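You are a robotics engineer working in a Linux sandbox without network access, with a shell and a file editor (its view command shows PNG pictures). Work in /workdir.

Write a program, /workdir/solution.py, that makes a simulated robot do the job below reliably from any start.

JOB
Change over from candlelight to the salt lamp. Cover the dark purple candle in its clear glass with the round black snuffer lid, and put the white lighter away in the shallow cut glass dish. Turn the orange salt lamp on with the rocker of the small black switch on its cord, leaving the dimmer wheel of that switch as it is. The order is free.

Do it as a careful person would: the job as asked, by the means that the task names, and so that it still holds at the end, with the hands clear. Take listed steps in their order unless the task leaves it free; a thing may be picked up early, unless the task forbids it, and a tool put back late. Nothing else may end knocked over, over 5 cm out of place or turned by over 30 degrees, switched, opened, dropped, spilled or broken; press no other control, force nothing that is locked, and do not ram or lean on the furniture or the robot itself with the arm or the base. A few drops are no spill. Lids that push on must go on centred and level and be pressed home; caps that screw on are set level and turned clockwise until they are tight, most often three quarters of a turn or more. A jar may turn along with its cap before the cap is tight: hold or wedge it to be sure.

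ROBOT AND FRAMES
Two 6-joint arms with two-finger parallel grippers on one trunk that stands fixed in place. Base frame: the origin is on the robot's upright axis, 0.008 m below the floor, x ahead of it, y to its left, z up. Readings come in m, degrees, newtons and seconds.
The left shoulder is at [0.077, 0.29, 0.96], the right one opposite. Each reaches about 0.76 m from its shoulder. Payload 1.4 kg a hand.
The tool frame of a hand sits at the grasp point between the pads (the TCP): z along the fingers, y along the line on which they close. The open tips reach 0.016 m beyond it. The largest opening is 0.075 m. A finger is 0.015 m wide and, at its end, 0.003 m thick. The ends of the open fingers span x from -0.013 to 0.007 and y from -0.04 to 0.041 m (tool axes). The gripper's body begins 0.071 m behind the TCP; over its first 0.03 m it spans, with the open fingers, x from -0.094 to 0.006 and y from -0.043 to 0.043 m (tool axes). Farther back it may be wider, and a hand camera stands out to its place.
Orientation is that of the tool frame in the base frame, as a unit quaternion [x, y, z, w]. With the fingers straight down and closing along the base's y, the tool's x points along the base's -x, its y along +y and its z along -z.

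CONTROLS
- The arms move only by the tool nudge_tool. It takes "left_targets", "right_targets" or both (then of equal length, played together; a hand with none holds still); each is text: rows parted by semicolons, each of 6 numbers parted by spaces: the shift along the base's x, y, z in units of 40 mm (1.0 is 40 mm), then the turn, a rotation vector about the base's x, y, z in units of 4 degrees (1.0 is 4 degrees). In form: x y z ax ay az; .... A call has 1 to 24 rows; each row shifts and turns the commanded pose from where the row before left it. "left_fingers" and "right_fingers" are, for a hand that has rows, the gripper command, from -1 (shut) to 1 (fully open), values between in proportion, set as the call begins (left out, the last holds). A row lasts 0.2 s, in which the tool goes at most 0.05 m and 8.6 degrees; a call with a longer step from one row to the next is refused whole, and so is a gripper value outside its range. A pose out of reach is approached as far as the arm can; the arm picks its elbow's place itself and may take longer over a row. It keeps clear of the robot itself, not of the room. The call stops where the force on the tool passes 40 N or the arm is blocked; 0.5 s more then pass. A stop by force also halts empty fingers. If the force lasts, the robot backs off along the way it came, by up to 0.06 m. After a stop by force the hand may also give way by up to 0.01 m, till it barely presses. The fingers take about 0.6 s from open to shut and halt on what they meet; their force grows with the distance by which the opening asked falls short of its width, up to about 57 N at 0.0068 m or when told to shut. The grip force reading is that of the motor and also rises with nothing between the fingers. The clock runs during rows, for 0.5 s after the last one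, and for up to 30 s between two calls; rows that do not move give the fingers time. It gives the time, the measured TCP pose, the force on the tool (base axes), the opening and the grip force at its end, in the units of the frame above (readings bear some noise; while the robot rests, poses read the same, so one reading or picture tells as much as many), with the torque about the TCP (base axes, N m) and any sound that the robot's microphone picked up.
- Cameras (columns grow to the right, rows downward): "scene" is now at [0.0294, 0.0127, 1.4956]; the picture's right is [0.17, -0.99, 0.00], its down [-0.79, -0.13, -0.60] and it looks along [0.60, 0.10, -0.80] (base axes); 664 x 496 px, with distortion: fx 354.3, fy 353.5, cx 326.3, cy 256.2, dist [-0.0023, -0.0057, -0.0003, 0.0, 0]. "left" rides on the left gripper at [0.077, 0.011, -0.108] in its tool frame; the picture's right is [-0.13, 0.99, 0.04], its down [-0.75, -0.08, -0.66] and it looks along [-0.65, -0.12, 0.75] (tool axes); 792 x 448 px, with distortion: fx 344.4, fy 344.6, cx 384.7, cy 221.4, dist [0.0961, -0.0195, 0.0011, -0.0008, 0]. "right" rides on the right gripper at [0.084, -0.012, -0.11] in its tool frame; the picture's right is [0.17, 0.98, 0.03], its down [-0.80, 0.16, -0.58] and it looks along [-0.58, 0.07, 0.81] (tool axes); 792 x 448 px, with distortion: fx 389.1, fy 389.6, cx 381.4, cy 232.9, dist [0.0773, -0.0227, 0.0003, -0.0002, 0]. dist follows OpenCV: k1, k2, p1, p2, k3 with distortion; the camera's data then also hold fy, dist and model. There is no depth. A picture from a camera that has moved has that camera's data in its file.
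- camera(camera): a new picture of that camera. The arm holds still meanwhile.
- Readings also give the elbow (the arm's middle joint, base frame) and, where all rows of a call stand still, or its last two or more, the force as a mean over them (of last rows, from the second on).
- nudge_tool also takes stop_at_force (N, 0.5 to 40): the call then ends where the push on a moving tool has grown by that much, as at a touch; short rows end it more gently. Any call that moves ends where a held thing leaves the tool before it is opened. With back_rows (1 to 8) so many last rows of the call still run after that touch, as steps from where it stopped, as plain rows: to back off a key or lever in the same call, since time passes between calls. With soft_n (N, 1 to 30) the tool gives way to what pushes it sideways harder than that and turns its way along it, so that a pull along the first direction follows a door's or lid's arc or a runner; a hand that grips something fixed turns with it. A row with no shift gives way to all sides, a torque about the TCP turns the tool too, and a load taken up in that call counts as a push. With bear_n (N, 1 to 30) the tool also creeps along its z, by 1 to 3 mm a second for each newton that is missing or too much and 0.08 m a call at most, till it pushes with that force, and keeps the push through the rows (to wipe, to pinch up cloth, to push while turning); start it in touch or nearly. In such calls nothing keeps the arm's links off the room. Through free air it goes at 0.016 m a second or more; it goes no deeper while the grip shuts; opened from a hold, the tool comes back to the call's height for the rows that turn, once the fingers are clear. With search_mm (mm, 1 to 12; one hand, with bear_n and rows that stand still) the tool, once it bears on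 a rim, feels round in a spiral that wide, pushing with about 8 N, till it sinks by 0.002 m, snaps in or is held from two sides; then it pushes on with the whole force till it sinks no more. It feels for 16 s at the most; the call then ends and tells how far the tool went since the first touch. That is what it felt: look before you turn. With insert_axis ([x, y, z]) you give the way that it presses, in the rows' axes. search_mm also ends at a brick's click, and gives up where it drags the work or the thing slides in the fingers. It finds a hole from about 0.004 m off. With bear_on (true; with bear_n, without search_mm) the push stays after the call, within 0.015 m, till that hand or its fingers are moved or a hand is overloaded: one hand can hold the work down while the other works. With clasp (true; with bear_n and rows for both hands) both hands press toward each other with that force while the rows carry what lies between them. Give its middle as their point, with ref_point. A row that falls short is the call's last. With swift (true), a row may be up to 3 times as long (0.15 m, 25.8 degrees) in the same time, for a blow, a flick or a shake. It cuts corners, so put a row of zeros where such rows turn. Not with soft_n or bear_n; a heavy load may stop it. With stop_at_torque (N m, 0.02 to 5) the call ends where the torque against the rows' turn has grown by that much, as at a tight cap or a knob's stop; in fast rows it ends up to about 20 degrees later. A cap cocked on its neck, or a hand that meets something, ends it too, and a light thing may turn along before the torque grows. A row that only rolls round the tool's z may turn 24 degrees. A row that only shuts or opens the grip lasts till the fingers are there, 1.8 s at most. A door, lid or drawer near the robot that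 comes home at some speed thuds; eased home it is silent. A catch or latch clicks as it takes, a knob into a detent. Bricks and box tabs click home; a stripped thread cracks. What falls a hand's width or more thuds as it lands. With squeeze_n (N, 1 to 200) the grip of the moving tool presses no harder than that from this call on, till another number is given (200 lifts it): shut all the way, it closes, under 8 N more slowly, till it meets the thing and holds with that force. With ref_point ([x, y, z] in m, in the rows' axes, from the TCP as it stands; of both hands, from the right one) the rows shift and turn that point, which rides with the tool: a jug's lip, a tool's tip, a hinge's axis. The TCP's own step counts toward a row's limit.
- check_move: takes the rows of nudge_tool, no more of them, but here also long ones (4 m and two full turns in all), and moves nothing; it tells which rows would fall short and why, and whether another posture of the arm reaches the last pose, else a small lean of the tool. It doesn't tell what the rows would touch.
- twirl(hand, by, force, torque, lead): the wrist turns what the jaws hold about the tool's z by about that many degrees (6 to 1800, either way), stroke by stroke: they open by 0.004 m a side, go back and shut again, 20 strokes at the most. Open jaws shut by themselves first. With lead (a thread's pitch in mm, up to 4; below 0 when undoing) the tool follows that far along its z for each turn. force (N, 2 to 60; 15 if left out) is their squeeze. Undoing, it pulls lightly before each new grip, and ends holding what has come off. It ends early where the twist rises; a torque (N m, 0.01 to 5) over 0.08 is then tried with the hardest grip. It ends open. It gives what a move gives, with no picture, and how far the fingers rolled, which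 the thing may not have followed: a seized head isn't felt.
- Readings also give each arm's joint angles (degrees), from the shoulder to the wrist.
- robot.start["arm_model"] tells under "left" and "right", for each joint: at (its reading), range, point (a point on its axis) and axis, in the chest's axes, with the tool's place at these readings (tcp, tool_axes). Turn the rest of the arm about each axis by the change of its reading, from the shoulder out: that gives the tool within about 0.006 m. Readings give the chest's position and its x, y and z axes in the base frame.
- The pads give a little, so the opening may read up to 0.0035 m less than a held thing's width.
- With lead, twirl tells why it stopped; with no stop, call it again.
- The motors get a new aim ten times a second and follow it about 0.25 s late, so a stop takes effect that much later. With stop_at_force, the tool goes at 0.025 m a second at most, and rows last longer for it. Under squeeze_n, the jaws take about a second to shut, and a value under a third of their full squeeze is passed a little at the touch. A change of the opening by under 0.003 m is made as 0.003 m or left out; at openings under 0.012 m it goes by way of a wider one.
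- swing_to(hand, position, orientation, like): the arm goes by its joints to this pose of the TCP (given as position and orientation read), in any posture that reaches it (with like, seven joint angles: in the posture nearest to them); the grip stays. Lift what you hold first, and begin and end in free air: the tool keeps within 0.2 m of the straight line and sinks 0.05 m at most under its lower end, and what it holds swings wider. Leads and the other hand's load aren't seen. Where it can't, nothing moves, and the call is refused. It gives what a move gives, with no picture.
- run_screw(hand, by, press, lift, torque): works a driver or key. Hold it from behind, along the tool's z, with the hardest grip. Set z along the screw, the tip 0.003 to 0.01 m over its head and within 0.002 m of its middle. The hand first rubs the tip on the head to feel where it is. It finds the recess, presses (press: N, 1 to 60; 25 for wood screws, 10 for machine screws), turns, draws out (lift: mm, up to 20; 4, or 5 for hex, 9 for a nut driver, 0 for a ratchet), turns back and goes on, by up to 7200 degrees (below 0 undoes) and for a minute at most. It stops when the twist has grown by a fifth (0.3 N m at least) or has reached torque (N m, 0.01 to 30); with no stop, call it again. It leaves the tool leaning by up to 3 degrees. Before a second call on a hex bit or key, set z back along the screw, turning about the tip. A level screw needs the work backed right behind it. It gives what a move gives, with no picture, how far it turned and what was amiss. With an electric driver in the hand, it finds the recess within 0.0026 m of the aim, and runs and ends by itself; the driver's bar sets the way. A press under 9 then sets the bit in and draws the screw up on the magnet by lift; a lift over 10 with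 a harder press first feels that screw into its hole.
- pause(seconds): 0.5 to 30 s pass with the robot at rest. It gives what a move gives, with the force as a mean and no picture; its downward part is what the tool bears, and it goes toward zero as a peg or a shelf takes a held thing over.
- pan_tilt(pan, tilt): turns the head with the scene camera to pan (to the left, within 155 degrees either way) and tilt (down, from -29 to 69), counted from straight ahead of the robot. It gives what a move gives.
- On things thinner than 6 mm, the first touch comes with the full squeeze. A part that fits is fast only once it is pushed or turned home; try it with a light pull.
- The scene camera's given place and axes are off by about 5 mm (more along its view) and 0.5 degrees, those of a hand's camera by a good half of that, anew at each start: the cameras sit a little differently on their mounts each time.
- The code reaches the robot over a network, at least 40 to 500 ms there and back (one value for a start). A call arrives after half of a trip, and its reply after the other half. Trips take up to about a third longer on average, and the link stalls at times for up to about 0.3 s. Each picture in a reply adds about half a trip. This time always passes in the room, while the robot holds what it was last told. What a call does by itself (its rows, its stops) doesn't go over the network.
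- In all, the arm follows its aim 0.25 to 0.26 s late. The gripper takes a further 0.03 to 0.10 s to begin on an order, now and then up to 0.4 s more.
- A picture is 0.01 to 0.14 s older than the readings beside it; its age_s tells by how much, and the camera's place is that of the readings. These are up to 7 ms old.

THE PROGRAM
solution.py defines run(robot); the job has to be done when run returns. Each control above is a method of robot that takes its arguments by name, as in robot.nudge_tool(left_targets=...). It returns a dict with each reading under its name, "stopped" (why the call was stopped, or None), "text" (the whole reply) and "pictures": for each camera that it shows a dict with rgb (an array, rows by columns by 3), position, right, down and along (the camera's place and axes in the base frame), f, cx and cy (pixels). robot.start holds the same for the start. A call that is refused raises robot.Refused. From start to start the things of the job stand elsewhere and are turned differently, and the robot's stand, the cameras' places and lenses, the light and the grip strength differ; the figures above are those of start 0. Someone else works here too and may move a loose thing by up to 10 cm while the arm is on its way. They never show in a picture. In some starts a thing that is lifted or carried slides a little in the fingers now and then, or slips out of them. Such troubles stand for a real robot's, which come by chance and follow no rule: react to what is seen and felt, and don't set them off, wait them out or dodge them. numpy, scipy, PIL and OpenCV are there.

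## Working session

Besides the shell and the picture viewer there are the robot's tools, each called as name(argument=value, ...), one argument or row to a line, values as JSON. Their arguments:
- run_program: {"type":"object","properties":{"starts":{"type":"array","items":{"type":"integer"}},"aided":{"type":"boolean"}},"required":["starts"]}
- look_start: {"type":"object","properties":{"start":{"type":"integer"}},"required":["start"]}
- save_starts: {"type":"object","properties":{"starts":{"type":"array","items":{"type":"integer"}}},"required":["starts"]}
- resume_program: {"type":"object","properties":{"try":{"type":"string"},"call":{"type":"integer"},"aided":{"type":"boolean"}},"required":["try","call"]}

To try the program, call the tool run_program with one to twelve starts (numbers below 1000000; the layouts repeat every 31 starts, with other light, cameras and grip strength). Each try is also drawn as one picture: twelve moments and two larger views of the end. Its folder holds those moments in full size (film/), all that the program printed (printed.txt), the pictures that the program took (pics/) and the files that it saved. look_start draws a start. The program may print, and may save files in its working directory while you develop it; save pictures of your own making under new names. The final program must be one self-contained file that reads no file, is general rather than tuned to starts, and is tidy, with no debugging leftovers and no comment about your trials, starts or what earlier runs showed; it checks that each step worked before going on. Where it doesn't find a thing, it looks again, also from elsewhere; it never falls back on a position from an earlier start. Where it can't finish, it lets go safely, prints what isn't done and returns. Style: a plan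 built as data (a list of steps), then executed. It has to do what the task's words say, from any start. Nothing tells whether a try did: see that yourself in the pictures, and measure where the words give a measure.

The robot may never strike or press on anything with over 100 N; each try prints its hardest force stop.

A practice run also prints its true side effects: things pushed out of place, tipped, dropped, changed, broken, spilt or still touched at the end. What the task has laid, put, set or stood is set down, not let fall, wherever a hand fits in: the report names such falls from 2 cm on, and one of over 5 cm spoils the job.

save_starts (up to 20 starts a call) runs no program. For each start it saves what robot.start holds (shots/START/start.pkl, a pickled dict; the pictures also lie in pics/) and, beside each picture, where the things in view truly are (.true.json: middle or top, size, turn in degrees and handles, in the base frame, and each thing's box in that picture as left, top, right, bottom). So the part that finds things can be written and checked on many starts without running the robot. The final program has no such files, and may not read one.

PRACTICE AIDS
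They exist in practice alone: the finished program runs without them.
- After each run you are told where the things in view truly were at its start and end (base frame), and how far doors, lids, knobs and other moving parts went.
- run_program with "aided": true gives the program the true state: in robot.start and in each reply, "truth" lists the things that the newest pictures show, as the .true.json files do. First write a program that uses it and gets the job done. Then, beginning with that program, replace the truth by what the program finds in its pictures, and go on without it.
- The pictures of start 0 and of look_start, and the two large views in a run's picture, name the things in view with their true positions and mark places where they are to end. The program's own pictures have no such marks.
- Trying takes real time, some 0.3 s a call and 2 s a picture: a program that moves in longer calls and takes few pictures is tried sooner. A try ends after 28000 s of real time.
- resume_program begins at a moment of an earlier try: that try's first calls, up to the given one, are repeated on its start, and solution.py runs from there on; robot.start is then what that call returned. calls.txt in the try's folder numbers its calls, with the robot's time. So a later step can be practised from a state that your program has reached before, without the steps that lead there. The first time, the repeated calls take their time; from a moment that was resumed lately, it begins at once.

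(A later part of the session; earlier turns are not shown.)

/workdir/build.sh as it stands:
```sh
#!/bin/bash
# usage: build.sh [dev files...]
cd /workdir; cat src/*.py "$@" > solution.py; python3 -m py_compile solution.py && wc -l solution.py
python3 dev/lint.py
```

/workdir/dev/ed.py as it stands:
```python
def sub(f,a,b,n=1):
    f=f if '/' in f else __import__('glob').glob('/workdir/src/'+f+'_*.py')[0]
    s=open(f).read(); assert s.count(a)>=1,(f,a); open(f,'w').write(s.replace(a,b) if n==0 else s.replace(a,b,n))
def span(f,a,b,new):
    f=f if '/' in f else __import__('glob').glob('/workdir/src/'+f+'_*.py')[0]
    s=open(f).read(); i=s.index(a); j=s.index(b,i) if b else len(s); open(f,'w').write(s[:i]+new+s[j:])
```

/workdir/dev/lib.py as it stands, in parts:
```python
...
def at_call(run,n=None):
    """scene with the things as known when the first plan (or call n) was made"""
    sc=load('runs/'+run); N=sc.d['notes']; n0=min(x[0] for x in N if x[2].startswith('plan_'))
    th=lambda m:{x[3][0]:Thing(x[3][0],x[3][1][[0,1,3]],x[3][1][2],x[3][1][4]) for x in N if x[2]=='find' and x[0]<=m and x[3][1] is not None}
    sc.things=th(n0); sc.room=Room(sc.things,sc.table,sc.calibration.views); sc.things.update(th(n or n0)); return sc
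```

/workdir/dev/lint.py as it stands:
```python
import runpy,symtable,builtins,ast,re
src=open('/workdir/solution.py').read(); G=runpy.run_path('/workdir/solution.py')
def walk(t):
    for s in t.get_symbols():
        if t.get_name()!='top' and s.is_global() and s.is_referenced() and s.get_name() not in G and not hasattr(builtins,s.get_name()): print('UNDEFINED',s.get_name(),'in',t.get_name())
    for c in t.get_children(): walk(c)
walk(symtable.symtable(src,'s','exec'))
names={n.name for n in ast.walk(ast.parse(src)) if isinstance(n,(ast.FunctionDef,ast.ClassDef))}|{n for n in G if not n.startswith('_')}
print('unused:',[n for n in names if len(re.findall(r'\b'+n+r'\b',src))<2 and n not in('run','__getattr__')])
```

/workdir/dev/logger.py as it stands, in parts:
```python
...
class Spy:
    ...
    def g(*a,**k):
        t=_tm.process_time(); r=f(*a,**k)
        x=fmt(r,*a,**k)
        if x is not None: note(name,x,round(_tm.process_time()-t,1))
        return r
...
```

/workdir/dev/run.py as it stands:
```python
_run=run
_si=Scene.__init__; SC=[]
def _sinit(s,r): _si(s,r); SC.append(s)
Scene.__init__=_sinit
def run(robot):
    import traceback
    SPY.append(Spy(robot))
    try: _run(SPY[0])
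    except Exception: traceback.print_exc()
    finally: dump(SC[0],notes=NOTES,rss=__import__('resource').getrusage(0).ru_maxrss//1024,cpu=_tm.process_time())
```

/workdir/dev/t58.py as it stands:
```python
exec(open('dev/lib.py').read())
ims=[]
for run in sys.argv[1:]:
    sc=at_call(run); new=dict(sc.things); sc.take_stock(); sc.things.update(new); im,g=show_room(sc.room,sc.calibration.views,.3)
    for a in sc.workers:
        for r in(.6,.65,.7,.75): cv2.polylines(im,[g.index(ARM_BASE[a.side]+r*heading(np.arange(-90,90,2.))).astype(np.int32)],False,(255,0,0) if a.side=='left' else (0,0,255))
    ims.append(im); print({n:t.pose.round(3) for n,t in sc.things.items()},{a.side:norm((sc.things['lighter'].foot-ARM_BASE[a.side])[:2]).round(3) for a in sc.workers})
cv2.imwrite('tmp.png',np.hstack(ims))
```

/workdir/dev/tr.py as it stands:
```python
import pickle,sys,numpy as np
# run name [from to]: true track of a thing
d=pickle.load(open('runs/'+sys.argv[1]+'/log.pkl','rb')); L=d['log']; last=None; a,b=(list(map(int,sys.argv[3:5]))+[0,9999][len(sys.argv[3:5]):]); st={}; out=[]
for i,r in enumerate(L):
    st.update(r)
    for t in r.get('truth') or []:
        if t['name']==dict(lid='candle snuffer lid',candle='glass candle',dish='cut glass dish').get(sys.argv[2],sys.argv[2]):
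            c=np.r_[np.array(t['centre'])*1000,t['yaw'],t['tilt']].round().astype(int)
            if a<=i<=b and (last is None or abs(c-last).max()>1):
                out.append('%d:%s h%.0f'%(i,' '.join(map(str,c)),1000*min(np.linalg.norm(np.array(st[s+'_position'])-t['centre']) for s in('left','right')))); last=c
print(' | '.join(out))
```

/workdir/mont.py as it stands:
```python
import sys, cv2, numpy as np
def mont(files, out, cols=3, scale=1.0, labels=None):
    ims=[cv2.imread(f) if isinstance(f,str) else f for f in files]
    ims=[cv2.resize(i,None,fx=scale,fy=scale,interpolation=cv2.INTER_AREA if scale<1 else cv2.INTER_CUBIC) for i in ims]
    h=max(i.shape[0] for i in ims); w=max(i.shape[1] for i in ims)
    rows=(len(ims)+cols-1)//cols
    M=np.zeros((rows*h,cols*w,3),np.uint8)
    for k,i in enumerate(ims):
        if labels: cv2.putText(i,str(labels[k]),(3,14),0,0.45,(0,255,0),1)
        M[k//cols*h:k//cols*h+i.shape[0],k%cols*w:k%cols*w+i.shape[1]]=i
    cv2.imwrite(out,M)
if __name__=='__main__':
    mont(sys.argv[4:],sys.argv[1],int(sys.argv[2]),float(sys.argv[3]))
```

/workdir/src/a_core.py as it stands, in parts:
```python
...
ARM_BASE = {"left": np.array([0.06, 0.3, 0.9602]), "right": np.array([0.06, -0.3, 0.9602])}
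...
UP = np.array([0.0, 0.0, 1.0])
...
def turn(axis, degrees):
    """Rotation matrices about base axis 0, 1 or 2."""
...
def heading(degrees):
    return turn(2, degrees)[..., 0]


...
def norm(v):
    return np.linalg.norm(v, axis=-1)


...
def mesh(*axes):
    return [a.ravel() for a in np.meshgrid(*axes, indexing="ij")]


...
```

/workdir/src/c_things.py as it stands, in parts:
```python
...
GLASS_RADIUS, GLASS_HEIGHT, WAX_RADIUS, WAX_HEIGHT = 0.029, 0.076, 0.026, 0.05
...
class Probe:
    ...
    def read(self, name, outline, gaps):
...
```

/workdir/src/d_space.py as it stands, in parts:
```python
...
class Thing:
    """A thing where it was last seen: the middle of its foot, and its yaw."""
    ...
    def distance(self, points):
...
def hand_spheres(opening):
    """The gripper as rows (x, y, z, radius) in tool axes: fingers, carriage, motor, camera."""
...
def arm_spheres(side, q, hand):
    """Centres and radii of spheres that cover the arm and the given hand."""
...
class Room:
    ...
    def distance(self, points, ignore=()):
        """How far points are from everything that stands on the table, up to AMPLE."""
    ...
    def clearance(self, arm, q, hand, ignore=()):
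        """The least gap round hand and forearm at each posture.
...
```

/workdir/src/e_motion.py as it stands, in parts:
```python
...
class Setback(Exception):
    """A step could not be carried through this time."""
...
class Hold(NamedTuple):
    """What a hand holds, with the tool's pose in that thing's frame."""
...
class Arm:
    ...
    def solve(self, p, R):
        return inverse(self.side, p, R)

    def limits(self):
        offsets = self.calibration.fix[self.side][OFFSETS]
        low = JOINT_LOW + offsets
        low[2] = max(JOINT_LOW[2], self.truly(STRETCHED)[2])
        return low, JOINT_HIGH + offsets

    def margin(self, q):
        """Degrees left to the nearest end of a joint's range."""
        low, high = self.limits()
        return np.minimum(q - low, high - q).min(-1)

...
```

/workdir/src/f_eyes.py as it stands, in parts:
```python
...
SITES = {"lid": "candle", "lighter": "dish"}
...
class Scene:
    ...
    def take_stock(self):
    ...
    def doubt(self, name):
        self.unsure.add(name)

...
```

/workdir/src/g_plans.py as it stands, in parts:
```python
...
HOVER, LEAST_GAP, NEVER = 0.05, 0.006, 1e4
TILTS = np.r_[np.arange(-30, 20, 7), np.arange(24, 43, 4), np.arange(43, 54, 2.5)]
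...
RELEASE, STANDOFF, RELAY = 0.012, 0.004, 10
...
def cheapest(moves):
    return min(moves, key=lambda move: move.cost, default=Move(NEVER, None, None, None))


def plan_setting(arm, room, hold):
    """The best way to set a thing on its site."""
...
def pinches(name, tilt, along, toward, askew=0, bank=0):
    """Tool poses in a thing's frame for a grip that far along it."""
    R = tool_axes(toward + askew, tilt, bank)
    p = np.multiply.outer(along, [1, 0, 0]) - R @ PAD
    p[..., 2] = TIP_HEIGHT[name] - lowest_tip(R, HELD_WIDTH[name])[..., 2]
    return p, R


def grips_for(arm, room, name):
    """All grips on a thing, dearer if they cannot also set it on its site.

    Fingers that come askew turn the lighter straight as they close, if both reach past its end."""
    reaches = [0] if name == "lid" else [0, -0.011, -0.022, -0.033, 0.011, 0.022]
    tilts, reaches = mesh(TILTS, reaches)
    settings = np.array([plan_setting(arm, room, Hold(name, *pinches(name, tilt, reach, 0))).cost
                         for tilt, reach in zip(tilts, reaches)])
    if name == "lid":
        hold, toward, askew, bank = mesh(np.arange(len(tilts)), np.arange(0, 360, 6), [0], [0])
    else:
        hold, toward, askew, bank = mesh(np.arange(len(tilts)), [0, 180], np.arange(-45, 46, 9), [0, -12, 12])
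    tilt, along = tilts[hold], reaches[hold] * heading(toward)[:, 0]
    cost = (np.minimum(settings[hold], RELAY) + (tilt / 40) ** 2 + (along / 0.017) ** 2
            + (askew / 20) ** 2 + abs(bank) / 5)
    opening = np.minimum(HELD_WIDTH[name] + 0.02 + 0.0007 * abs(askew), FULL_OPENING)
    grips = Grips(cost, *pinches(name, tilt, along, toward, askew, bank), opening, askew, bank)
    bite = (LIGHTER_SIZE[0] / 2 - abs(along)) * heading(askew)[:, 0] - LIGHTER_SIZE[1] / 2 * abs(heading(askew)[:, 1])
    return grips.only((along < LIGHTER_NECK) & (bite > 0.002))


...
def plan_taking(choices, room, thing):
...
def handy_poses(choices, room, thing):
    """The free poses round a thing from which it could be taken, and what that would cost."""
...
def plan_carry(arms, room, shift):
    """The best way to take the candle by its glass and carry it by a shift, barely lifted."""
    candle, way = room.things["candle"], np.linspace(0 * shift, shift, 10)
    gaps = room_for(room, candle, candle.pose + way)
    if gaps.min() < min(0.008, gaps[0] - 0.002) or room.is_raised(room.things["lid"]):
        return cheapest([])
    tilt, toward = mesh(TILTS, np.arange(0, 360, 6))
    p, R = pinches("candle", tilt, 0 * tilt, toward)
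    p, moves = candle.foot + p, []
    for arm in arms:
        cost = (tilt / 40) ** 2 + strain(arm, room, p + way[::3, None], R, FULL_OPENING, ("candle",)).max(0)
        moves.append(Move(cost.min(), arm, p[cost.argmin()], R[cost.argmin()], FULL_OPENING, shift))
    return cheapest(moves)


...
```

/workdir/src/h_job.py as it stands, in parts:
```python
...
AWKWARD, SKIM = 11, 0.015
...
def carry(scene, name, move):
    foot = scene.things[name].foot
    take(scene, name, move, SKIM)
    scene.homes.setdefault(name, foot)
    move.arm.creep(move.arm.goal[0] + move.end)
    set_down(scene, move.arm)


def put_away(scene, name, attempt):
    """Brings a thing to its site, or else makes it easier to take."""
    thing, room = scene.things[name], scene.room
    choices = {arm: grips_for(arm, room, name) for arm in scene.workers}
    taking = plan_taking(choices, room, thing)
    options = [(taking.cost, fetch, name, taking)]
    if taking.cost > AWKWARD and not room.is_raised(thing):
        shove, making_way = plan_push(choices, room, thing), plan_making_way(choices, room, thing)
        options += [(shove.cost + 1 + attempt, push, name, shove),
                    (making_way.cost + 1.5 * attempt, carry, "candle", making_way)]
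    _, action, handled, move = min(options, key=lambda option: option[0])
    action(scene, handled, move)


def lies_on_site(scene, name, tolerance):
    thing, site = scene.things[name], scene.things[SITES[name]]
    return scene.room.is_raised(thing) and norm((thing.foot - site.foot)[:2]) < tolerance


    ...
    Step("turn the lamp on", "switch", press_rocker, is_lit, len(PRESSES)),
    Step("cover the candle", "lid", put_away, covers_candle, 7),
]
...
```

```bash
cd /workdir && W=1000 python3 dev/brief.py '042_*'; python3 dev/tr.py 042_start249 lighter; python3 dev/tr.py 042_start251 lid;  python3 dev/tr.py 042_start221 candle
```

```text
== 042_start221 L4 240 calls 633MB: 54 take NONE|54 push r c13 t54|54 way r c14 t36|grip56.5|v28 can s0.77 h-0 e[-1 -1]|90 take r c10 t49|grip21.7|105 set r c0 t40|v36 lig s0.95 h18 e[-0 -0]{d11 z13 t11}|grip55.8|145 LAG[-12 -4 -25]|v43 can s0.87 h-0 e[-0 0]|dark|177 press r c4 t38|lit|201 take r c4 t27|grip16.0|214 set r c4 t28|v60 lid s0.89 h76 e[1 1]{d2 z51 t0}|lit
== 042_start249 L1 172 calls 521MB: v8 lam s0.66 h-0|v14 lam s0.65 h1|v14 lam s0.64 h0|37 take r c6 t18|59 SETBACK the fingers do not hold the lighter|v21 lig s0.89 h0 e[1 -2]{d193 z-5 t0}|68 take r c8 t37|grip21.6|92 set r c0 t26|v29 lig s0.79 h18 e[-2 1]{d11 z13 t10}|dark|115 press r c3 t34|lit|134 take r c4 t1|grip15.6|146 set r c3 t2|v47 lid s0.88 h76 e[1 2]{d1 z51 t0}|lit
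== 042_start251 L3 184 calls 630MB: 53 take l c10 t46|v24 lid None|v27 lid None|v31 lid s0.95 h0 e[-1 -1]{d234 z-25 t0}|v34 lid s0.95 h0 e[-1 -0]{d234 z-25 t0}|77 SETBACK the lid is no longer where it was|78 take l c10 t46|grip22.5|91 set l c1 t36|v39 lid None|v42 lid s0.97 h0 e[-1 -0]{d234 z-25 t0}|v46 lig s0.93 h18 e[-1 -2]{d14 z13 t10}|dark|120 press r c4 t40|lit|145 take r c4 t32|grip16.1|158 set r c4 t31|v63 lid s0.95 h76 e[-1 0]{d2 z51 t0}|lit
== 042_start255 L7 135 calls 545MB: 36 take l c0 t1|grip21.5|51 set l c0 t7|v23 lig s0.91 h18 e[-1 2]{d15 z13 t10}|dark|74 press l c4 t34|lit|96 take l c4 t18|grip15.8|108 set l c3 t19|v40 lid s0.87 h76 e[0 1]{d1 z51 t0}|lit
== 042_start256 L8 186 calls 613MB: 53 take l c3 t40|grip21.7|66 set l c0 t30|v30 lig s0.86 h18 e[-2 -1]{d13 z12 t10}|dark|89 press r c8 t50|lit|115 take l c11 t24|grip16.1|128 set NONE|128 parking l c6 t23|v45 lid s0.96 h-0 e[-1 1]{d395 z-25 t0}|145 take r c6 t50|grip15.5|160 set r c3 t50|v53 lid s0.94 h76 e[-1 2]{d1 z51 t0}|lit
0:539 -498 760 -68 0 h327 | 42:579 -527 760 -80 0 h90 | 43:587 -533 760 -83 0 h93 | 91:579 -536 762 -75 10 h21 | 92:587 -535 791 -74 11 h24 | 93:551 -322 829 -8 19 h29 | 96:541 -342 821 -13 15 h28 | 97:543 -342 818 -12 14 h28 | 98:544 -339 814 -13 14 h28 | 99:543 -339 797 -13 14 h28 | 100:545 -339 785 -13 14 h28 | 101:545 -339 780 -13 14 h28 | 102:543 -339 778 -14 10 h28
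0:490 -9 770 127 0 h333 | 49:433 31 770 130 0 h198 | 158:429 28 808 130 1 h13 | 159:609 -115 904 65 1 h12 | 162:617 -111 901 64 0 h12 | 163:616 -112 885 64 0 h11 | 164:617 -112 874 64 1 h12 | 165:616 -112 864 64 1 h12 | 166:618 -111 863 64 0 h11 | 167:617 -113 846 64 0 h12 | 168:620 -112 847 64 1 h11
0:591 -116 790 -129 0 h372 | 67:587 -118 790 -130 1 h20 | 68:587 -122 794 -130 2 h19 | 69:600 -131 801 -130 1 h19 | 70:610 -139 804 -129 0 h19 | 71:620 -144 806 -130 0 h18 | 72:626 -152 806 -130 0 h18 | 73:633 -158 805 -129 0 h18 | 74:642 -166 805 -129 0 h18 | 75:648 -171 805 -129 0 h18 | 76:655 -180 805 -130 1 h18 | 77:661 -187 806 -130 0 h19 | 78:663 -187 801 -130 0 h19 | 79:663 -187 795 -130 0 h19 | 80:662 -187 790 -129 0 h18 | 144:661 -189 805 -130 1 h11 | 145:650 -183 792 -129 2 h10 | 146:651 -173 808 -129 0 h9 | 147:644 -166 811 -129 1 h8 | 148:639 -158 812 -129 1 h9 | 149:630 -151 810 -129 1 h9 | 150:626 -144 812 -129 1 h9 | 151:617 -137 811 -130 1 h8 | 152:608 -131 809 -129 0 h9 | 153:602 -124 811 -129 1 h9 | 154:595 -117 810 -129 1 h9 | 155:595 -117 807 -129 1 h8 | 156:598 -116 808 -129 2 h9 | 157:601 -115 805 -129 3 h8 | 158:600 -115 796 -129 2 h9 | 159:597 -115 791 -130 2 h9 | 160:594 -116 800 -130 1 h8 | 161:598 -115 801 -130 1 h9 | 162:600 -114 801 -130 2 h9 | 163:604 -113 797 -130 2 h9 | 164:601 -114 791 -130 2 h8 | 165:602 -114 790 -130 0 h10
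```

run_program(
  starts=[250,253,254,258,259],
  aided=true,
)

```text
start 250: the program ran to its end; ended at 965 s after 548 calls; force stops 0; side effects: none; picture: runs/043_start250/film.png
truly, at the start (base frame, m): candle snuffer lid middle [0.461, 0.041, 0.78], turned 47.0 degrees; glass candle middle [0.648, -0.035, 0.805], turned -151.0 degrees; lighter middle [0.674, 0.078, 0.772], turned -68.0 degrees; cut glass dish middle [0.585, 0.115, 0.778], turned -113.0 degrees; salt lamp switch middle [0.75, -0.17, 0.781], turned to -12.0 degrees (shut -12.0, open 12.0); lipstick cap middle [0.391, 0.13, 0.816], turned -151.0 degrees; lipstick middle [0.391, 0.13, 0.8], turned -151.0 degrees; lipstick cap middle [0.448, 0.185, 0.816], turned -120.0 degrees; lipstick middle [0.448, 0.185, 0.8], turned -120.0 degrees; lipstick cap middle [0.493, 0.12, 0.816], turned -152.0 degrees; lipstick middle [0.493, 0.12, 0.8], turned -152.0 degrees; palette lid middle [0.51, 0.294, 0.777], turned to -0.0 degrees (shut 0.0, open 135.0); eyeshadow palette middle [0.51, 0.294, 0.771], turned -22.0 degrees; eyeshadow pot lid middle [0.628, 0.214, 0.787], turned -130.0 degrees; eyeshadow pot middle [0.628, 0.214, 0.777], turned -130.0 degrees; swatch card middle [0.604, 0.358, 0.767], turned -124.0 degrees
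truly, at the end (base frame, m): candle snuffer lid middle [0.312, 0.236, 0.78], turned 49.0 degrees; glass candle middle [0.723, -0.009, 0.805], turned -150.0 degrees; lighter middle [0.574, 0.116, 0.79], turned 12.0 degrees; cut glass dish middle [0.586, 0.115, 0.778], turned -113.0 degrees; salt lamp switch middle [0.749, -0.17, 0.781], turned to 12.0 degrees (shut -12.0, open 12.0)
truly, parts that move: salt lamp switch turns from -12 (shut) to 12 (open) degrees: -12 at the start, -12 to 12 on the way, 12 at the end; palette lid turns from 0 (shut) to 135 (open) degrees: -0 at the start, -0 to -0 on the way, -0 at the end; lighter button slides from 0 (shut) to 4 (open) mm: -0 at the start, -0 to -0 on the way, -0 at the end; dimmer dial turns from -120 (shut) to 120 (open) degrees: 120 at the start, 120 to 120 on the way, 120 at the end; sliding window slides from 0 (shut) to 400 (open) mm: 0 at the start, 0 to 0 on the way, 0 at the end
Not done: cover the candle

start 253: the program ran to its end; ended at 398 s after 174 calls; force stops 0; side effects: none; picture: runs/043_start253/film.png
truly, at the start (base frame, m): candle snuffer lid middle [0.644, 0.209, 0.768], turned 8.0 degrees; glass candle middle [0.584, 0.067, 0.793], turned 143.0 degrees; lighter middle [0.747, 0.093, 0.76], turned -43.0 degrees; cut glass dish middle [0.543, 0.159, 0.766], turned -142.0 degrees; lipstick cap middle [0.411, 0.272, 0.804], turned -174.0 degrees; lipstick middle [0.411, 0.272, 0.788], turned -174.0 degrees; lipstick cap middle [0.487, 0.287, 0.804], turned -112.0 degrees; lipstick middle [0.487, 0.287, 0.788], turned -112.0 degrees; lipstick cap middle [0.534, 0.331, 0.804], turned -108.0 degrees; lipstick middle [0.534, 0.331, 0.788], turned -108.0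 degrees; palette lid middle [0.614, 0.332, 0.765], turned to -0.0 degrees (shut 0.0, open 135.0); eyeshadow palette middle [0.614, 0.332, 0.759], turned -60.0 degrees
truly, at the end (base frame, m): candle snuffer lid middle [0.586, 0.065, 0.844], turned -28.0 degrees; glass candle middle [0.584, 0.067, 0.793], turned 143.0 degrees; lighter middle [0.559, 0.157, 0.779], turned -8.0 degrees; cut glass dish middle [0.543, 0.159, 0.766], turned -142.0 degrees; salt lamp switch middle [0.748, -0.098, 0.769], turned to 12.0 degrees (shut -12.0, open 12.0)
truly, parts that move: palette lid turns from 0 (shut) to 135 (open) degrees: -0 at the start, -0 to -0 on the way, -0 at the end; salt lamp switch turns from -12 (shut) to 12 (open) degrees: -12 at the start, -12 to 12 on the way, 12 at the end; lighter button slides from 0 (shut) to 4 (open) mm: -0 at the start, -0 to -0 on the way, -0 at the end; dimmer dial turns from -120 (shut) to 120 (open) degrees: 120 at the start, 120 to 120 on the way, 120 at the end
Setback: the lighter is no longer where it was

start 254: the program ran to its end; ended at 323 s after 153 calls; force stops 0; side effects: none; picture: runs/043_start254/film.png
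truly, at the start (base frame, m): candle snuffer lid middle [0.5, 0.03, 0.78], turned 46.0 degrees; glass candle middle [0.562, -0.026, 0.805], turned -42.0 degrees; lighter middle [0.629, -0.13, 0.773], turned -41.0 degrees; cut glass dish middle [0.641, 0.033, 0.778], turned -37.0 degrees; salt lamp switch middle [0.762, -0.223, 0.781], turned to -12.0 degrees (shut -12.0, open 12.0); lipstick cap middle [0.407, 0.111, 0.816], turned -164.0 degrees; lipstick middle [0.407, 0.111, 0.8], turned -164.0 degrees; lipstick cap middle [0.453, 0.087, 0.816], turned -147.0 degrees; lipstick middle [0.453, 0.087, 0.8], turned -147.0 degrees; lipstick cap middle [0.483, 0.147, 0.816], turned -78.0 degrees; lipstick middle [0.483, 0.147, 0.8], turned -78.0 degrees; palette lid middle [0.538, 0.199, 0.778], turned to -0.0 degrees (shut 0.0, open 135.0); eyeshadow palette middle [0.538, 0.199, 0.771], turned -71.0 degrees; lighter button middle [0.653, -0.159, 0.773], slid to -0.0 (shut 0.0, open 0.004); eyeshadow pot lid middle [0.643, 0.228, 0.787], turned -114.0 degrees; eyeshadow pot middle [0.643, 0.228, 0.777], turned -114.0 degrees
truly, at the end (base frame, m): candle snuffer lid middle [0.562, -0.026, 0.856], turned 52.0 degrees; glass candle middle [0.562, -0.026, 0.805], turned -42.0 degrees; lighter middle [0.658, 0.037, 0.791], turned 24.0 degrees; cut glass dish middle [0.641, 0.033, 0.778], turned -37.0 degrees; salt lamp switch middle [0.762, -0.223, 0.781], turned to 12.0 degrees (shut -12.0, open 12.0)
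truly, parts that move: salt lamp switch turns from -12 (shut) to 12 (open) degrees: -12 at the start, -12 to 12 on the way, 12 at the end; palette lid turns from 0 (shut) to 135 (open) degrees: -0 at the start, -0 to -0 on the way, -0 at the end; lighter button slides from 0 (shut) to 4 (open) mm: -0 at the start, -0 to -0 on the way, -0 at the end; dimmer dial turns from -120 (shut) to 120 (open) degrees: 120 at the start, 120 to 120 on the way, 120 at the end

start 258: the program ran to its end; ended at 267 s after 149 calls; force stops 0; side effects: none; picture: runs/043_start258/film.png
truly, at the start (base frame, m): candle snuffer lid middle [0.463, -0.343, 0.777], turned -54.0 degrees; glass candle middle [0.442, -0.466, 0.802], turned 2.0 degrees; lighter middle [0.351, -0.51, 0.769], turned 172.0 degrees; cut glass dish middle [0.337, -0.338, 0.775], turned 162.0 degrees; salt lamp switch middle [0.306, -0.671, 0.778], turned to -12.0 degrees (shut -12.0, open 12.0); lipstick cap middle [0.317, -0.221, 0.813], turned -161.0 degrees; lipstick middle [0.317, -0.221, 0.797], turned -161.0 degrees; lipstick cap middle [0.355, -0.25, 0.813], turned -149.0 degrees; lighter button middle [0.314, -0.499, 0.769], slid to -0.0 (shut 0.0, open 0.004); lipstick cap middle [0.422, -0.261, 0.813], turned 177.0 degrees; lipstick middle [0.355, -0.25, 0.797], turned -149.0 degrees; lipstick middle [0.422, -0.261, 0.797], turned 177.0 degrees; dimmer dial middle [0.307, -0.64, 0.782], turned to 120.0 degrees (shut -120.0, open 120.0); glass lid middle [0.524, -0.538, 0.834], turned 167.0 degrees; salt lamp middle [0.405, -0.677, 0.86], turned 87.0 degrees; makeup sponge middle [0.535, -0.432, 0.782]
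truly, at the end (base frame, m): candle snuffer lid middle [0.442, -0.466, 0.853], turned -11.0 degrees; glass candle middle [0.442, -0.466, 0.802], turned 2.0 degrees; lighter middle [0.326, -0.342, 0.787], turned -158.0 degrees; cut glass dish middle [0.337, -0.338, 0.775], turned 162.0 degrees
truly, parts that move: salt lamp switch turns from -12 (shut) to 12 (open) degrees: -12 at the start, -12 to 12 on the way, 12 at the end; lighter button slides from 0 (shut) to 4 (open) mm: -0 at the start, -0 to -0 on the way, -0 at the end; dimmer dial turns from -120 (shut) to 120 (open) degrees: 120 at the start, 120 to 120 on the way, 120 at the end; sliding window slides from 0 (shut) to 400 (open) mm: 0 at the start, 0 to 0 on the way, 0 at the end; palette lid turns from 0 (shut) to 135 (open) degrees: -0 at the start, -0 to -0 on the way, -0 at the end

start 259: the program ran to its end; ended at 323 s after 157 calls; force stops 0; side effects: none; picture: runs/043_start259/film.png
truly, at the start (base frame, m): candle snuffer lid middle [0.411, 0.214, 0.77], turned 113.0 degrees; glass candle middle [0.476, 0.136, 0.795], turned -61.0 degrees; lighter middle [0.604, 0.135, 0.763], turned 39.0 degrees; cut glass dish middle [0.548, 0.246, 0.768], turned -140.0 degrees; salt lamp switch middle [0.657, -0.059, 0.772], turned to -12.0 degrees (shut -12.0, open 12.0); lipstick cap middle [0.418, 0.3, 0.807], turned -139.0 degrees; lipstick cap middle [0.357, 0.341, 0.807], turned -129.0 degrees; lipstick middle [0.418, 0.3, 0.79], turned -139.0 degrees; lipstick cap middle [0.446, 0.335, 0.807], turned -94.0 degrees; lipstick middle [0.357, 0.341, 0.79], turned -129.0 degrees; lipstick middle [0.446, 0.335, 0.79], turned -94.0 degrees; palette lid middle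 [0.523, 0.39, 0.768], turned to -0.0 degrees (shut 0.0, open 135.0); eyeshadow palette middle [0.523, 0.39, 0.761], turned -73.0 degrees; eyeshadow pot lid middle [0.597, 0.339, 0.777], turned -139.0 degrees; eyeshadow pot middle [0.597, 0.339, 0.768], turned -139.0 degrees; lighter button middle [0.636, 0.154, 0.763], slid to -0.0 (shut 0.0, open 0.004)
truly, at the end (base frame, m): candle snuffer lid middle [0.475, 0.135, 0.847], turned 137.0 degrees; glass candle middle [0.476, 0.136, 0.795], turned -61.0 degrees; lighter middle [0.548, 0.231, 0.782], turned 84.0 degrees; cut glass dish middle [0.548, 0.246, 0.768], turned -140.0 degrees; salt lamp switch middle [0.657, -0.059, 0.772], turned to 12.0 degrees (shut -12.0, open 12.0)
truly, parts that move: salt lamp switch turns from -12 (shut) to 12 (open) degrees: -12 at the start, -12 to 12 on the way, 12 at the end; palette lid turns from 0 (shut) to 135 (open) degrees: -0 at the start, -0 to -0 on the way, -0 at the end; lighter button slides from 0 (shut) to 4 (open) mm: -0 at the start, -0 to -0 on the way, -0 at the end; dimmer dial turns from -120 (shut) to 120 (open) degrees: 120 at the start, 120 to 120 on the way, 120 at the end; sliding window slides from 0 (shut) to 400 (open) mm: 0 at the start, 0 to 0 on the way, 0 at the end
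```

```bash
cd /workdir && W=1700 python3 dev/brief.py '043_start250';  W=700 python3 dev/brief.py '043_start25[3-9]'; python3 dev/tr.py 043_start250 candle; python3 dev/t58.py 043_start250
```

```text
== 043_start250 L2 549 calls 656MB: v15 lam s0.75 h-1|v21 lam s0.74 h-0|v21 can None|v21 lam s0.74 h0|v21 can None|v25 can None|76 take l c9 t41|v34 can None|v37 can s0.82 h0 e[1 -1]|grip21.5|98 set l c1 t32|v43 lig s0.91 h18 e[0 -2]{d12 z12 t11}|dark|120 press r c5 t48|lit|146 take l c10 t4|grip16.0|158 set NONE|158 parking l c10 t5|v58 lid s0.94 h0 e[-1 0]{d473 z-25 t0}|175 take l c10 t1|grip16.4|187 set NONE|187 parking l c10 t2|v64 lid s0.96 h0 e[-2 1]{d484 z-25 t0}|203 take l c10 t1|grip16.0|215 set NONE|215 parking l c10 t1|v70 lid s0.98 h0 e[-1 0]{d476 z-25 t0}|231 take l c10 t1|grip16.0|243 set NONE|243 parking l c10 t1|v76 lid s0.97 h0 e[-1 2]{d450 z-25 t0}|259 take l c10 t1|grip16.4|271 set NONE|271 parking l c10 t2|v82 lid s0.94 h0 e[-0 -1]{d441 z-25 t0}|287 take l c10 t1|grip16.0|299 set NONE|299 parking l c10 t1|v88 lid s0.98 h0 e[-1 -0]{d480 z-25 t0}|315 take l c10 t1|grip16.0|327 set NONE|327 parking l c10 t2|v94 lid s0.98 h0 e[-2 0]{d472 z-25 t0}|lit|350 take l c10 t1|grip16.0|362 set NONE|362 parking l c10 t2|v105 lid s0.98 h0 e[-1 0]{d473 z-25 t0}|378 take l c10 t1|grip16.0|390 set NONE|390 parking l c10 t1|v111 lid s0.94 h0 e[-2 1]{d479 z-25 t0}|406 take l c10 t1|grip16.0|418 set NONE|418 parking l c10 t1|v117 lid s0.95 h0 e[-0 -1]{d442 z-25 t0}|434 take l c10 t1|grip16.0|446 set NONE|446 parking l c10 t2|v123 lid s0.98 h0 e[-1 0]{d482 z-25 t0}|462 take l c10 t1|grip16.4|474 set NONE|474 parking l c10 t1|v129 lid s0.95 h0 e[-2 1]{d473 z-25 t0}|490 take l c10 t1|grip16.0|502 set NONE|502 parking l c10 t2|v135 lid s0.92 h0 e[-2 -1]{d477 z-25 t0}|518 take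 l c10 t1|grip16.4|530 set NONE|530 parking l c10 t2|v141 lid s0.97 h0 e[-2 -1]{d478 z-25 t0}
== 043_start253 L5 175 calls 663MB: 54 take l c11 t49|v23 lig None|v24 lig None|v27 lig s0.96 h-0 e[1 -0]{d116 z-6 t0}|64 SETBACK the lighter is no longer where it was|65 take l c6 t37|v30 can None|v33 can s0.84 h-0 e[1 -2]|grip21.2|86 set l c0 t47|v39 lig s0.95 h18 e[-1 -1]{d16 z13 t10}|dark|109 press r c4 t52|lit|133 take l c4 t27|grip15.8|148 set l c3 t27|v55 lid s0.91 h76 e[0 -1]{d3 z51 t0}|lit
== 043_start254 L6 154 calls 637MB: 53 take r c8 t40|grip21.8|68 set r c5 t51|v30 lig s0.91 h22 e[-0 -4]{d17 z13 t10}|dark|93 press r c5 t46|lit|115 take r c5 t32|grip15.6|127 set r c3 t32|v48 lid s0.90 h76 e[-0 0]{d0 z51 t0}|lit
== 043_start258 L10 150 calls 541MB: v8 lam s0.62 h0|v14 lam s0.64 h0|v14 lam s0.63 h0|37 take r c0 t24|grip21.5|50 set r c0 t14|v23 lig s0.97 h18 e[1 -0]{d12 z12 t9}|dark|79 press r c3 t34|lit|104 take r c4 t4|grip15.8|116 set r c4 t4|v45 lid s0.94 h76 e[-1 -1]{d0 z51 t0}|lit
== 043_start259 L11 158 calls 638MB: v15 lam s0.75 h-1|v21 lam s0.74 h-0|v21 lam s0.74 h-0|54 take l c1 t32|grip21.5|69 set l c0 t21|v30 lig s0.82 h18 e[1 -1]{d15 z14 t10}|dark|95 press r c2 t36|lit|115 take l c4 t4|grip15.7|130 set l c3 t4|v47 lid s0.93 h76 e[-1 -1]{d1 z52 t0}|lit
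0:648 -35 805 -151 0 h386 | 42:705 -16 805 -150 0 h195 | 43:723 -9 805 -150 0 h211
{'lamp': array([ 0.803, -0.088,  0.   ]), 'candle': array([ 0.723, -0.01 ,  0.   ]), 'lid': array([0.461, 0.041, 0.   ]), 'dish': array([ 0.585,  0.114, 68.   ]), 'lighter': array([  0.674,   0.078, 290.9  ]), 'switch': array([  0.737,  -0.16 , 139.4  ])} {'left': np.float64(0.653), 'right': np.float64(0.721)}
```

View /workdir/tmp.png

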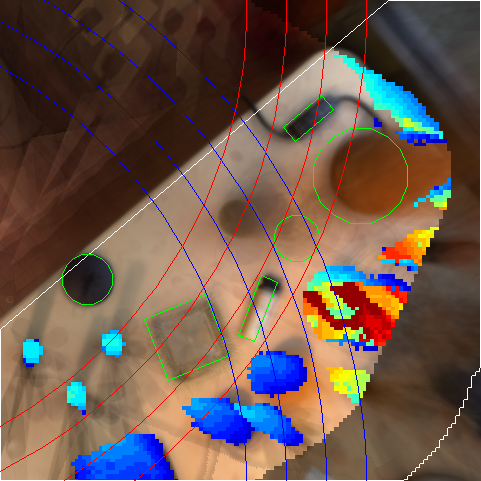

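```bash
cd /workdir && cat > dev/t73.py <<'E'
exec(open('dev/lib.py').read())
sc=at_call('043_start250',146); new=dict(sc.things)
print([(x[0],x[3]) for x in sc.d['notes'] if x[2]=='find' and x[3][0]=='candle'])
sc.take_stock(); sc.things.update(new); room=sc.room; site=sc.things['candle']
for arm in sc.workers:
    print(arm.side,norm((site.foot-ARM_BASE[arm.side])[:2]),arm.limits()[0][2])
    for tilt in (36,40,43,48,53,58,63):
        hold=Hold('lid',*pinches('lid',tilt,0,0)); yaw=np.arange(0,360,6.); fr=turn(2,yaw); p,R=site.foot+GLASS_HEIGHT*UP+fr@hold.position,fr@hold.axes
        q=arm.solve(p,R); m=arm.margin(q); h=hand_spheres(.028); g=np.where(m>0,room.clearance(arm,q,h,('lid',)),-1); k=g.argmax()
        c,r=arm_spheres(arm.side,q[k],h); d=room.distance(c,('lid',))-r; j=d[:len(h)+5].argmin()
        P,RR=pinches('candle',np.full(60,tilt),0*yaw,yaw); q2=arm.solve(site.foot+P,RR); m2=arm.margin(q2); g2=np.where(m2>0,room.clearance(arm,q2,hand_spheres(.075),('candle',)),-1)
        print(tilt,m.max().round(1),g.max().round(4),j,c[j],{n:float(t.distance(c[j]).round(3)) for n,t in sc.things.items() if t.distance(c[j])<.03},'set',round(plan_setting(arm,room,hold).cost,1),'candle',m2.max().round(1),g2.max().round(4))
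E
python3 dev/t73.py
```

```text
[(39, ('candle', array([ 0.6468, -0.0346,  0.7644,  0.    ,  0.    ]), 15, 0.92)), (53, ('candle', None, 21, None)), (53, ('candle', array([ 0.6482, -0.035 ,  0.7651,  0.    ,  0.    ]), 10, 0.92)), (53, ('candle', None, 21, None)), (53, ('candle', array([ 0.648 , -0.0354,  0.7653,  0.    ,  0.    ]), 10, 0.92)), (61, ('candle', None, 3, None)), (69, ('candle', array([ 0.7228, -0.0084,  0.7653,  0.    ,  0.    ]), 4, 0.76)), (76, ('candle', array([ 0.7226, -0.0098,  0.7653,  0.    ,  0.    ]), 3, 0.77)), (87, ('candle', array([ 0.7236, -0.01  ,  0.7653,  0.    ,  0.    ]), 3, 0.82))]
left 0.7324376833560654 23.0
36 -9.2 -1.0 71 [0.5911 0.0231 1.0257] {} set 10000.0 candle -9.2 -1.0
40 -9.2 -1.0 71 [0.5918 0.0173 1.0267] {} set 10000.0 candle -9.2 -1.0
43 -9.2 -1.0 11 [0.6615 0.0101 0.8516] {} set 10000.0 candle -9.2 -1.0
48 -9.2 -1.0 4 [0.6733 0.0027 0.8425] {'candle': 0.023} set 10000.0 candle -9.2 -1.0
53 -9.2 -1.0 4 [ 0.689  -0.0051  0.8467] {'candle': 0.008} set 10000.0 candle -9.2 -1.0
58 -9.2 -1.0 3 [ 0.7007 -0.0128  0.8455] {'candle': 0.004} set 10000.0 candle -9.2 -1.0
63 5.7 0.008 0 [0.7344 0.0034 0.8493] {'candle': 0.008} set 6.9 candle 9.3 0.0128
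right 0.7241995305162797 32.57307643515007
36 -18.8 -1.0 71 [ 0.5983 -0.0375  1.0276] {} set 10000.0 candle -18.8 -1.0
40 -18.8 -1.0 8 [ 0.6591 -0.0286  0.85  ] {} set 10000.0 candle -18.8 -1.0
43 -18.8 -1.0 8 [ 0.6689 -0.024   0.8533] {'candle': 0.03} set 10000.0 candle -18.8 -1.0
48 -18.8 -1.0 1 [ 0.681  -0.0168  0.844 ] {'candle': 0.014} set 10000.0 candle -18.8 -1.0
53 -18.8 -1.0 0 [ 0.6937 -0.0092  0.8438] {'candle': 0.003} set 10000.0 candle -18.8 -1.0
58 -18.8 -1.0 0 [ 0.7091 -0.0018  0.8468] {'candle': 0.006} set 7.8 candle -14.2 -1.0
63 6.6 0.008 0 [0.7226 0.0072 0.8493] {'candle': 0.008} set 4.7 candle 8.9 0.0165
```

```bash
cd /workdir && python3 - <<'E'
exec(open('/workdir/dev/ed.py').read())
sub('g','''                         for tilt, reach in zip(tilts, reaches)])
''','''                         for tilt, reach in zip(tilts, reaches)])
    settings -= np.clip(0.7 * (settings.min() - 3), 0, RELAY)
''')
sub('g','''    tilt, toward = mesh(TILTS, np.arange(0, 360, 6))
    p, R = pinches("candle"''','''    tilt, toward = mesh(np.r_[TILTS, np.arange(56, 69, 3)], np.arange(0, 360, 6))
    p, R = pinches("candle"''')
s=open('src/g_plans.py').read()
s=s.rstrip('\n')+'''


def covering_cost(arms, room):
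    """How awkward it is, at best, to set the lid on the candle where that stands."""
    return min(plan_setting(arm, room, Hold("lid", *pinches("lid", tilt, 0, 0))).cost + (tilt / 25) ** 2
               for arm in arms for tilt in TILTS[TILTS > 0])


def plan_nearing(arms, room):
    """The short carry of the candle that best brings its mouth within reach of the lid."""
    after, moves = copy(room), []
    for way, length in zip(*mesh(np.arange(0, 360, 20), [0.03, 0.038, 0.06, 0.08])):
        move = plan_carry(arms, room, length * heading(way))
        if move.cost < NEVER:
            candle = Thing("candle", room.things["candle"].pose + move.end, room.table)
            after.things = {**room.things, "candle": candle}
            moves.append(move._replace(cost=0.4 * move.cost + (length / 0.035) ** 4 + covering_cost(arms, after)))
    return cheapest(moves)


'''
open('src/g_plans.py','w').write(s)
sub('h','''def lies_on_site(''','''def cover(scene, name, attempt):
    """Puts the lid on the candle; a candle that stands too far off is first brought nearer."""
    if covering_cost(scene.workers, scene.room) > AWKWARD + 2:
        nearing = plan_nearing(scene.workers, scene.room)
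        if nearing.cost < NEVER:
            carry(scene, "candle", nearing)
            del scene.homes["candle"]
            return
    put_away(scene, name, attempt)


def lies_on_site(''')
sub('h','''"lid", put_away, covers_candle, 7)''','''"lid", cover, covers_candle, 8)''')
sub('h','''    taking = plan_taking(choices, room, thing)
    options''','''    if all(grips.cost.min() >= RELAY for grips in choices.values()):
        scene.doubt(SITES[name])
        raise Setback(f"the {SITES[name]} is out of reach")
    taking = plan_taking(choices, room, thing)
    options''')
E
tail -c 300 bak6/g_plans.py | cat -A | tail -4
cat > dev/t74.py <<'E'
exec(open('dev/lib.py').read())
sc=at_call('043_start250',146); new=dict(sc.things); sc.take_stock(); sc.things.update(new); room=sc.room
c0=sc.things['candle'].pose
for d in (-.04,-.03,-.02,-.01,0,.01,.02):
    sc.things['candle']=Thing('candle',c0+[d,0,0],sc.table); t=time.time(); c=covering_cost(sc.workers,room); m=plan_nearing(sc.workers,room) if c>13 else None
    out=[d,round(c,1)]
    if m and m.cost<NEVER:
        sc.things['candle']=Thing('candle',c0+[d,0,0]+m.end,sc.table); out+=[round(m.cost,1),m.arm.side,m.end,int(np.degrees(np.arccos(-m.axes[2,2]))),round(covering_cost(sc.workers,room),1),round(time.time()-t,1)]
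    ch={a:grips_for(a,room,'lid') for a in sc.workers}; tk=plan_taking(ch,room,sc.things['lid'])
    print(out,'take',round(tk.cost,1),int(np.degrees(np.arccos(-tk.axes[2,2]))),'best spot',handy_poses(ch,room,sc.things['lid'])[1].min().round(1))
E
python3 dev/t74.py
```

```text
        moves.append(move._replace(cost=6 + 0.4 * move.cost + 20 * length + then))$
    return cheapest(moves)$
$
$
[-0.04, np.float64(9.4)] take 6.2 50 best spot 6.0
[-0.03, np.float64(11.4)] take 6.9 50 best spot 6.9
[-0.02, np.float64(12.2)] take 7.3 52 best spot 7.3
[-0.01, np.float64(10000.0), np.float64(10.3), 'right', array([-0.0282, -0.0103,  0.    ]), 62, np.float64(8.6), 1.9] take 6.2 52 best spot 6.2
[0, np.float64(10000.0), np.float64(12.0), 'right', array([-0.0357, -0.013 ,  0.    ]), 65, np.float64(8.9), 1.5] take 6.3 52 best spot 6.3
[0.01, np.float64(10000.0), np.float64(15.0), 'right', array([-0.0282, -0.0103,  0.    ]), 68, np.float64(11.7), 1.2] take 7.2 52 best spot 7.2
[0.02, np.float64(10000.0)] take 10.0 4 best spot 10.0
```

```bash
cd /workdir && ./build.sh dev/logger.py dev/run.py
```

```text
2106 solution.py
unused: []
```

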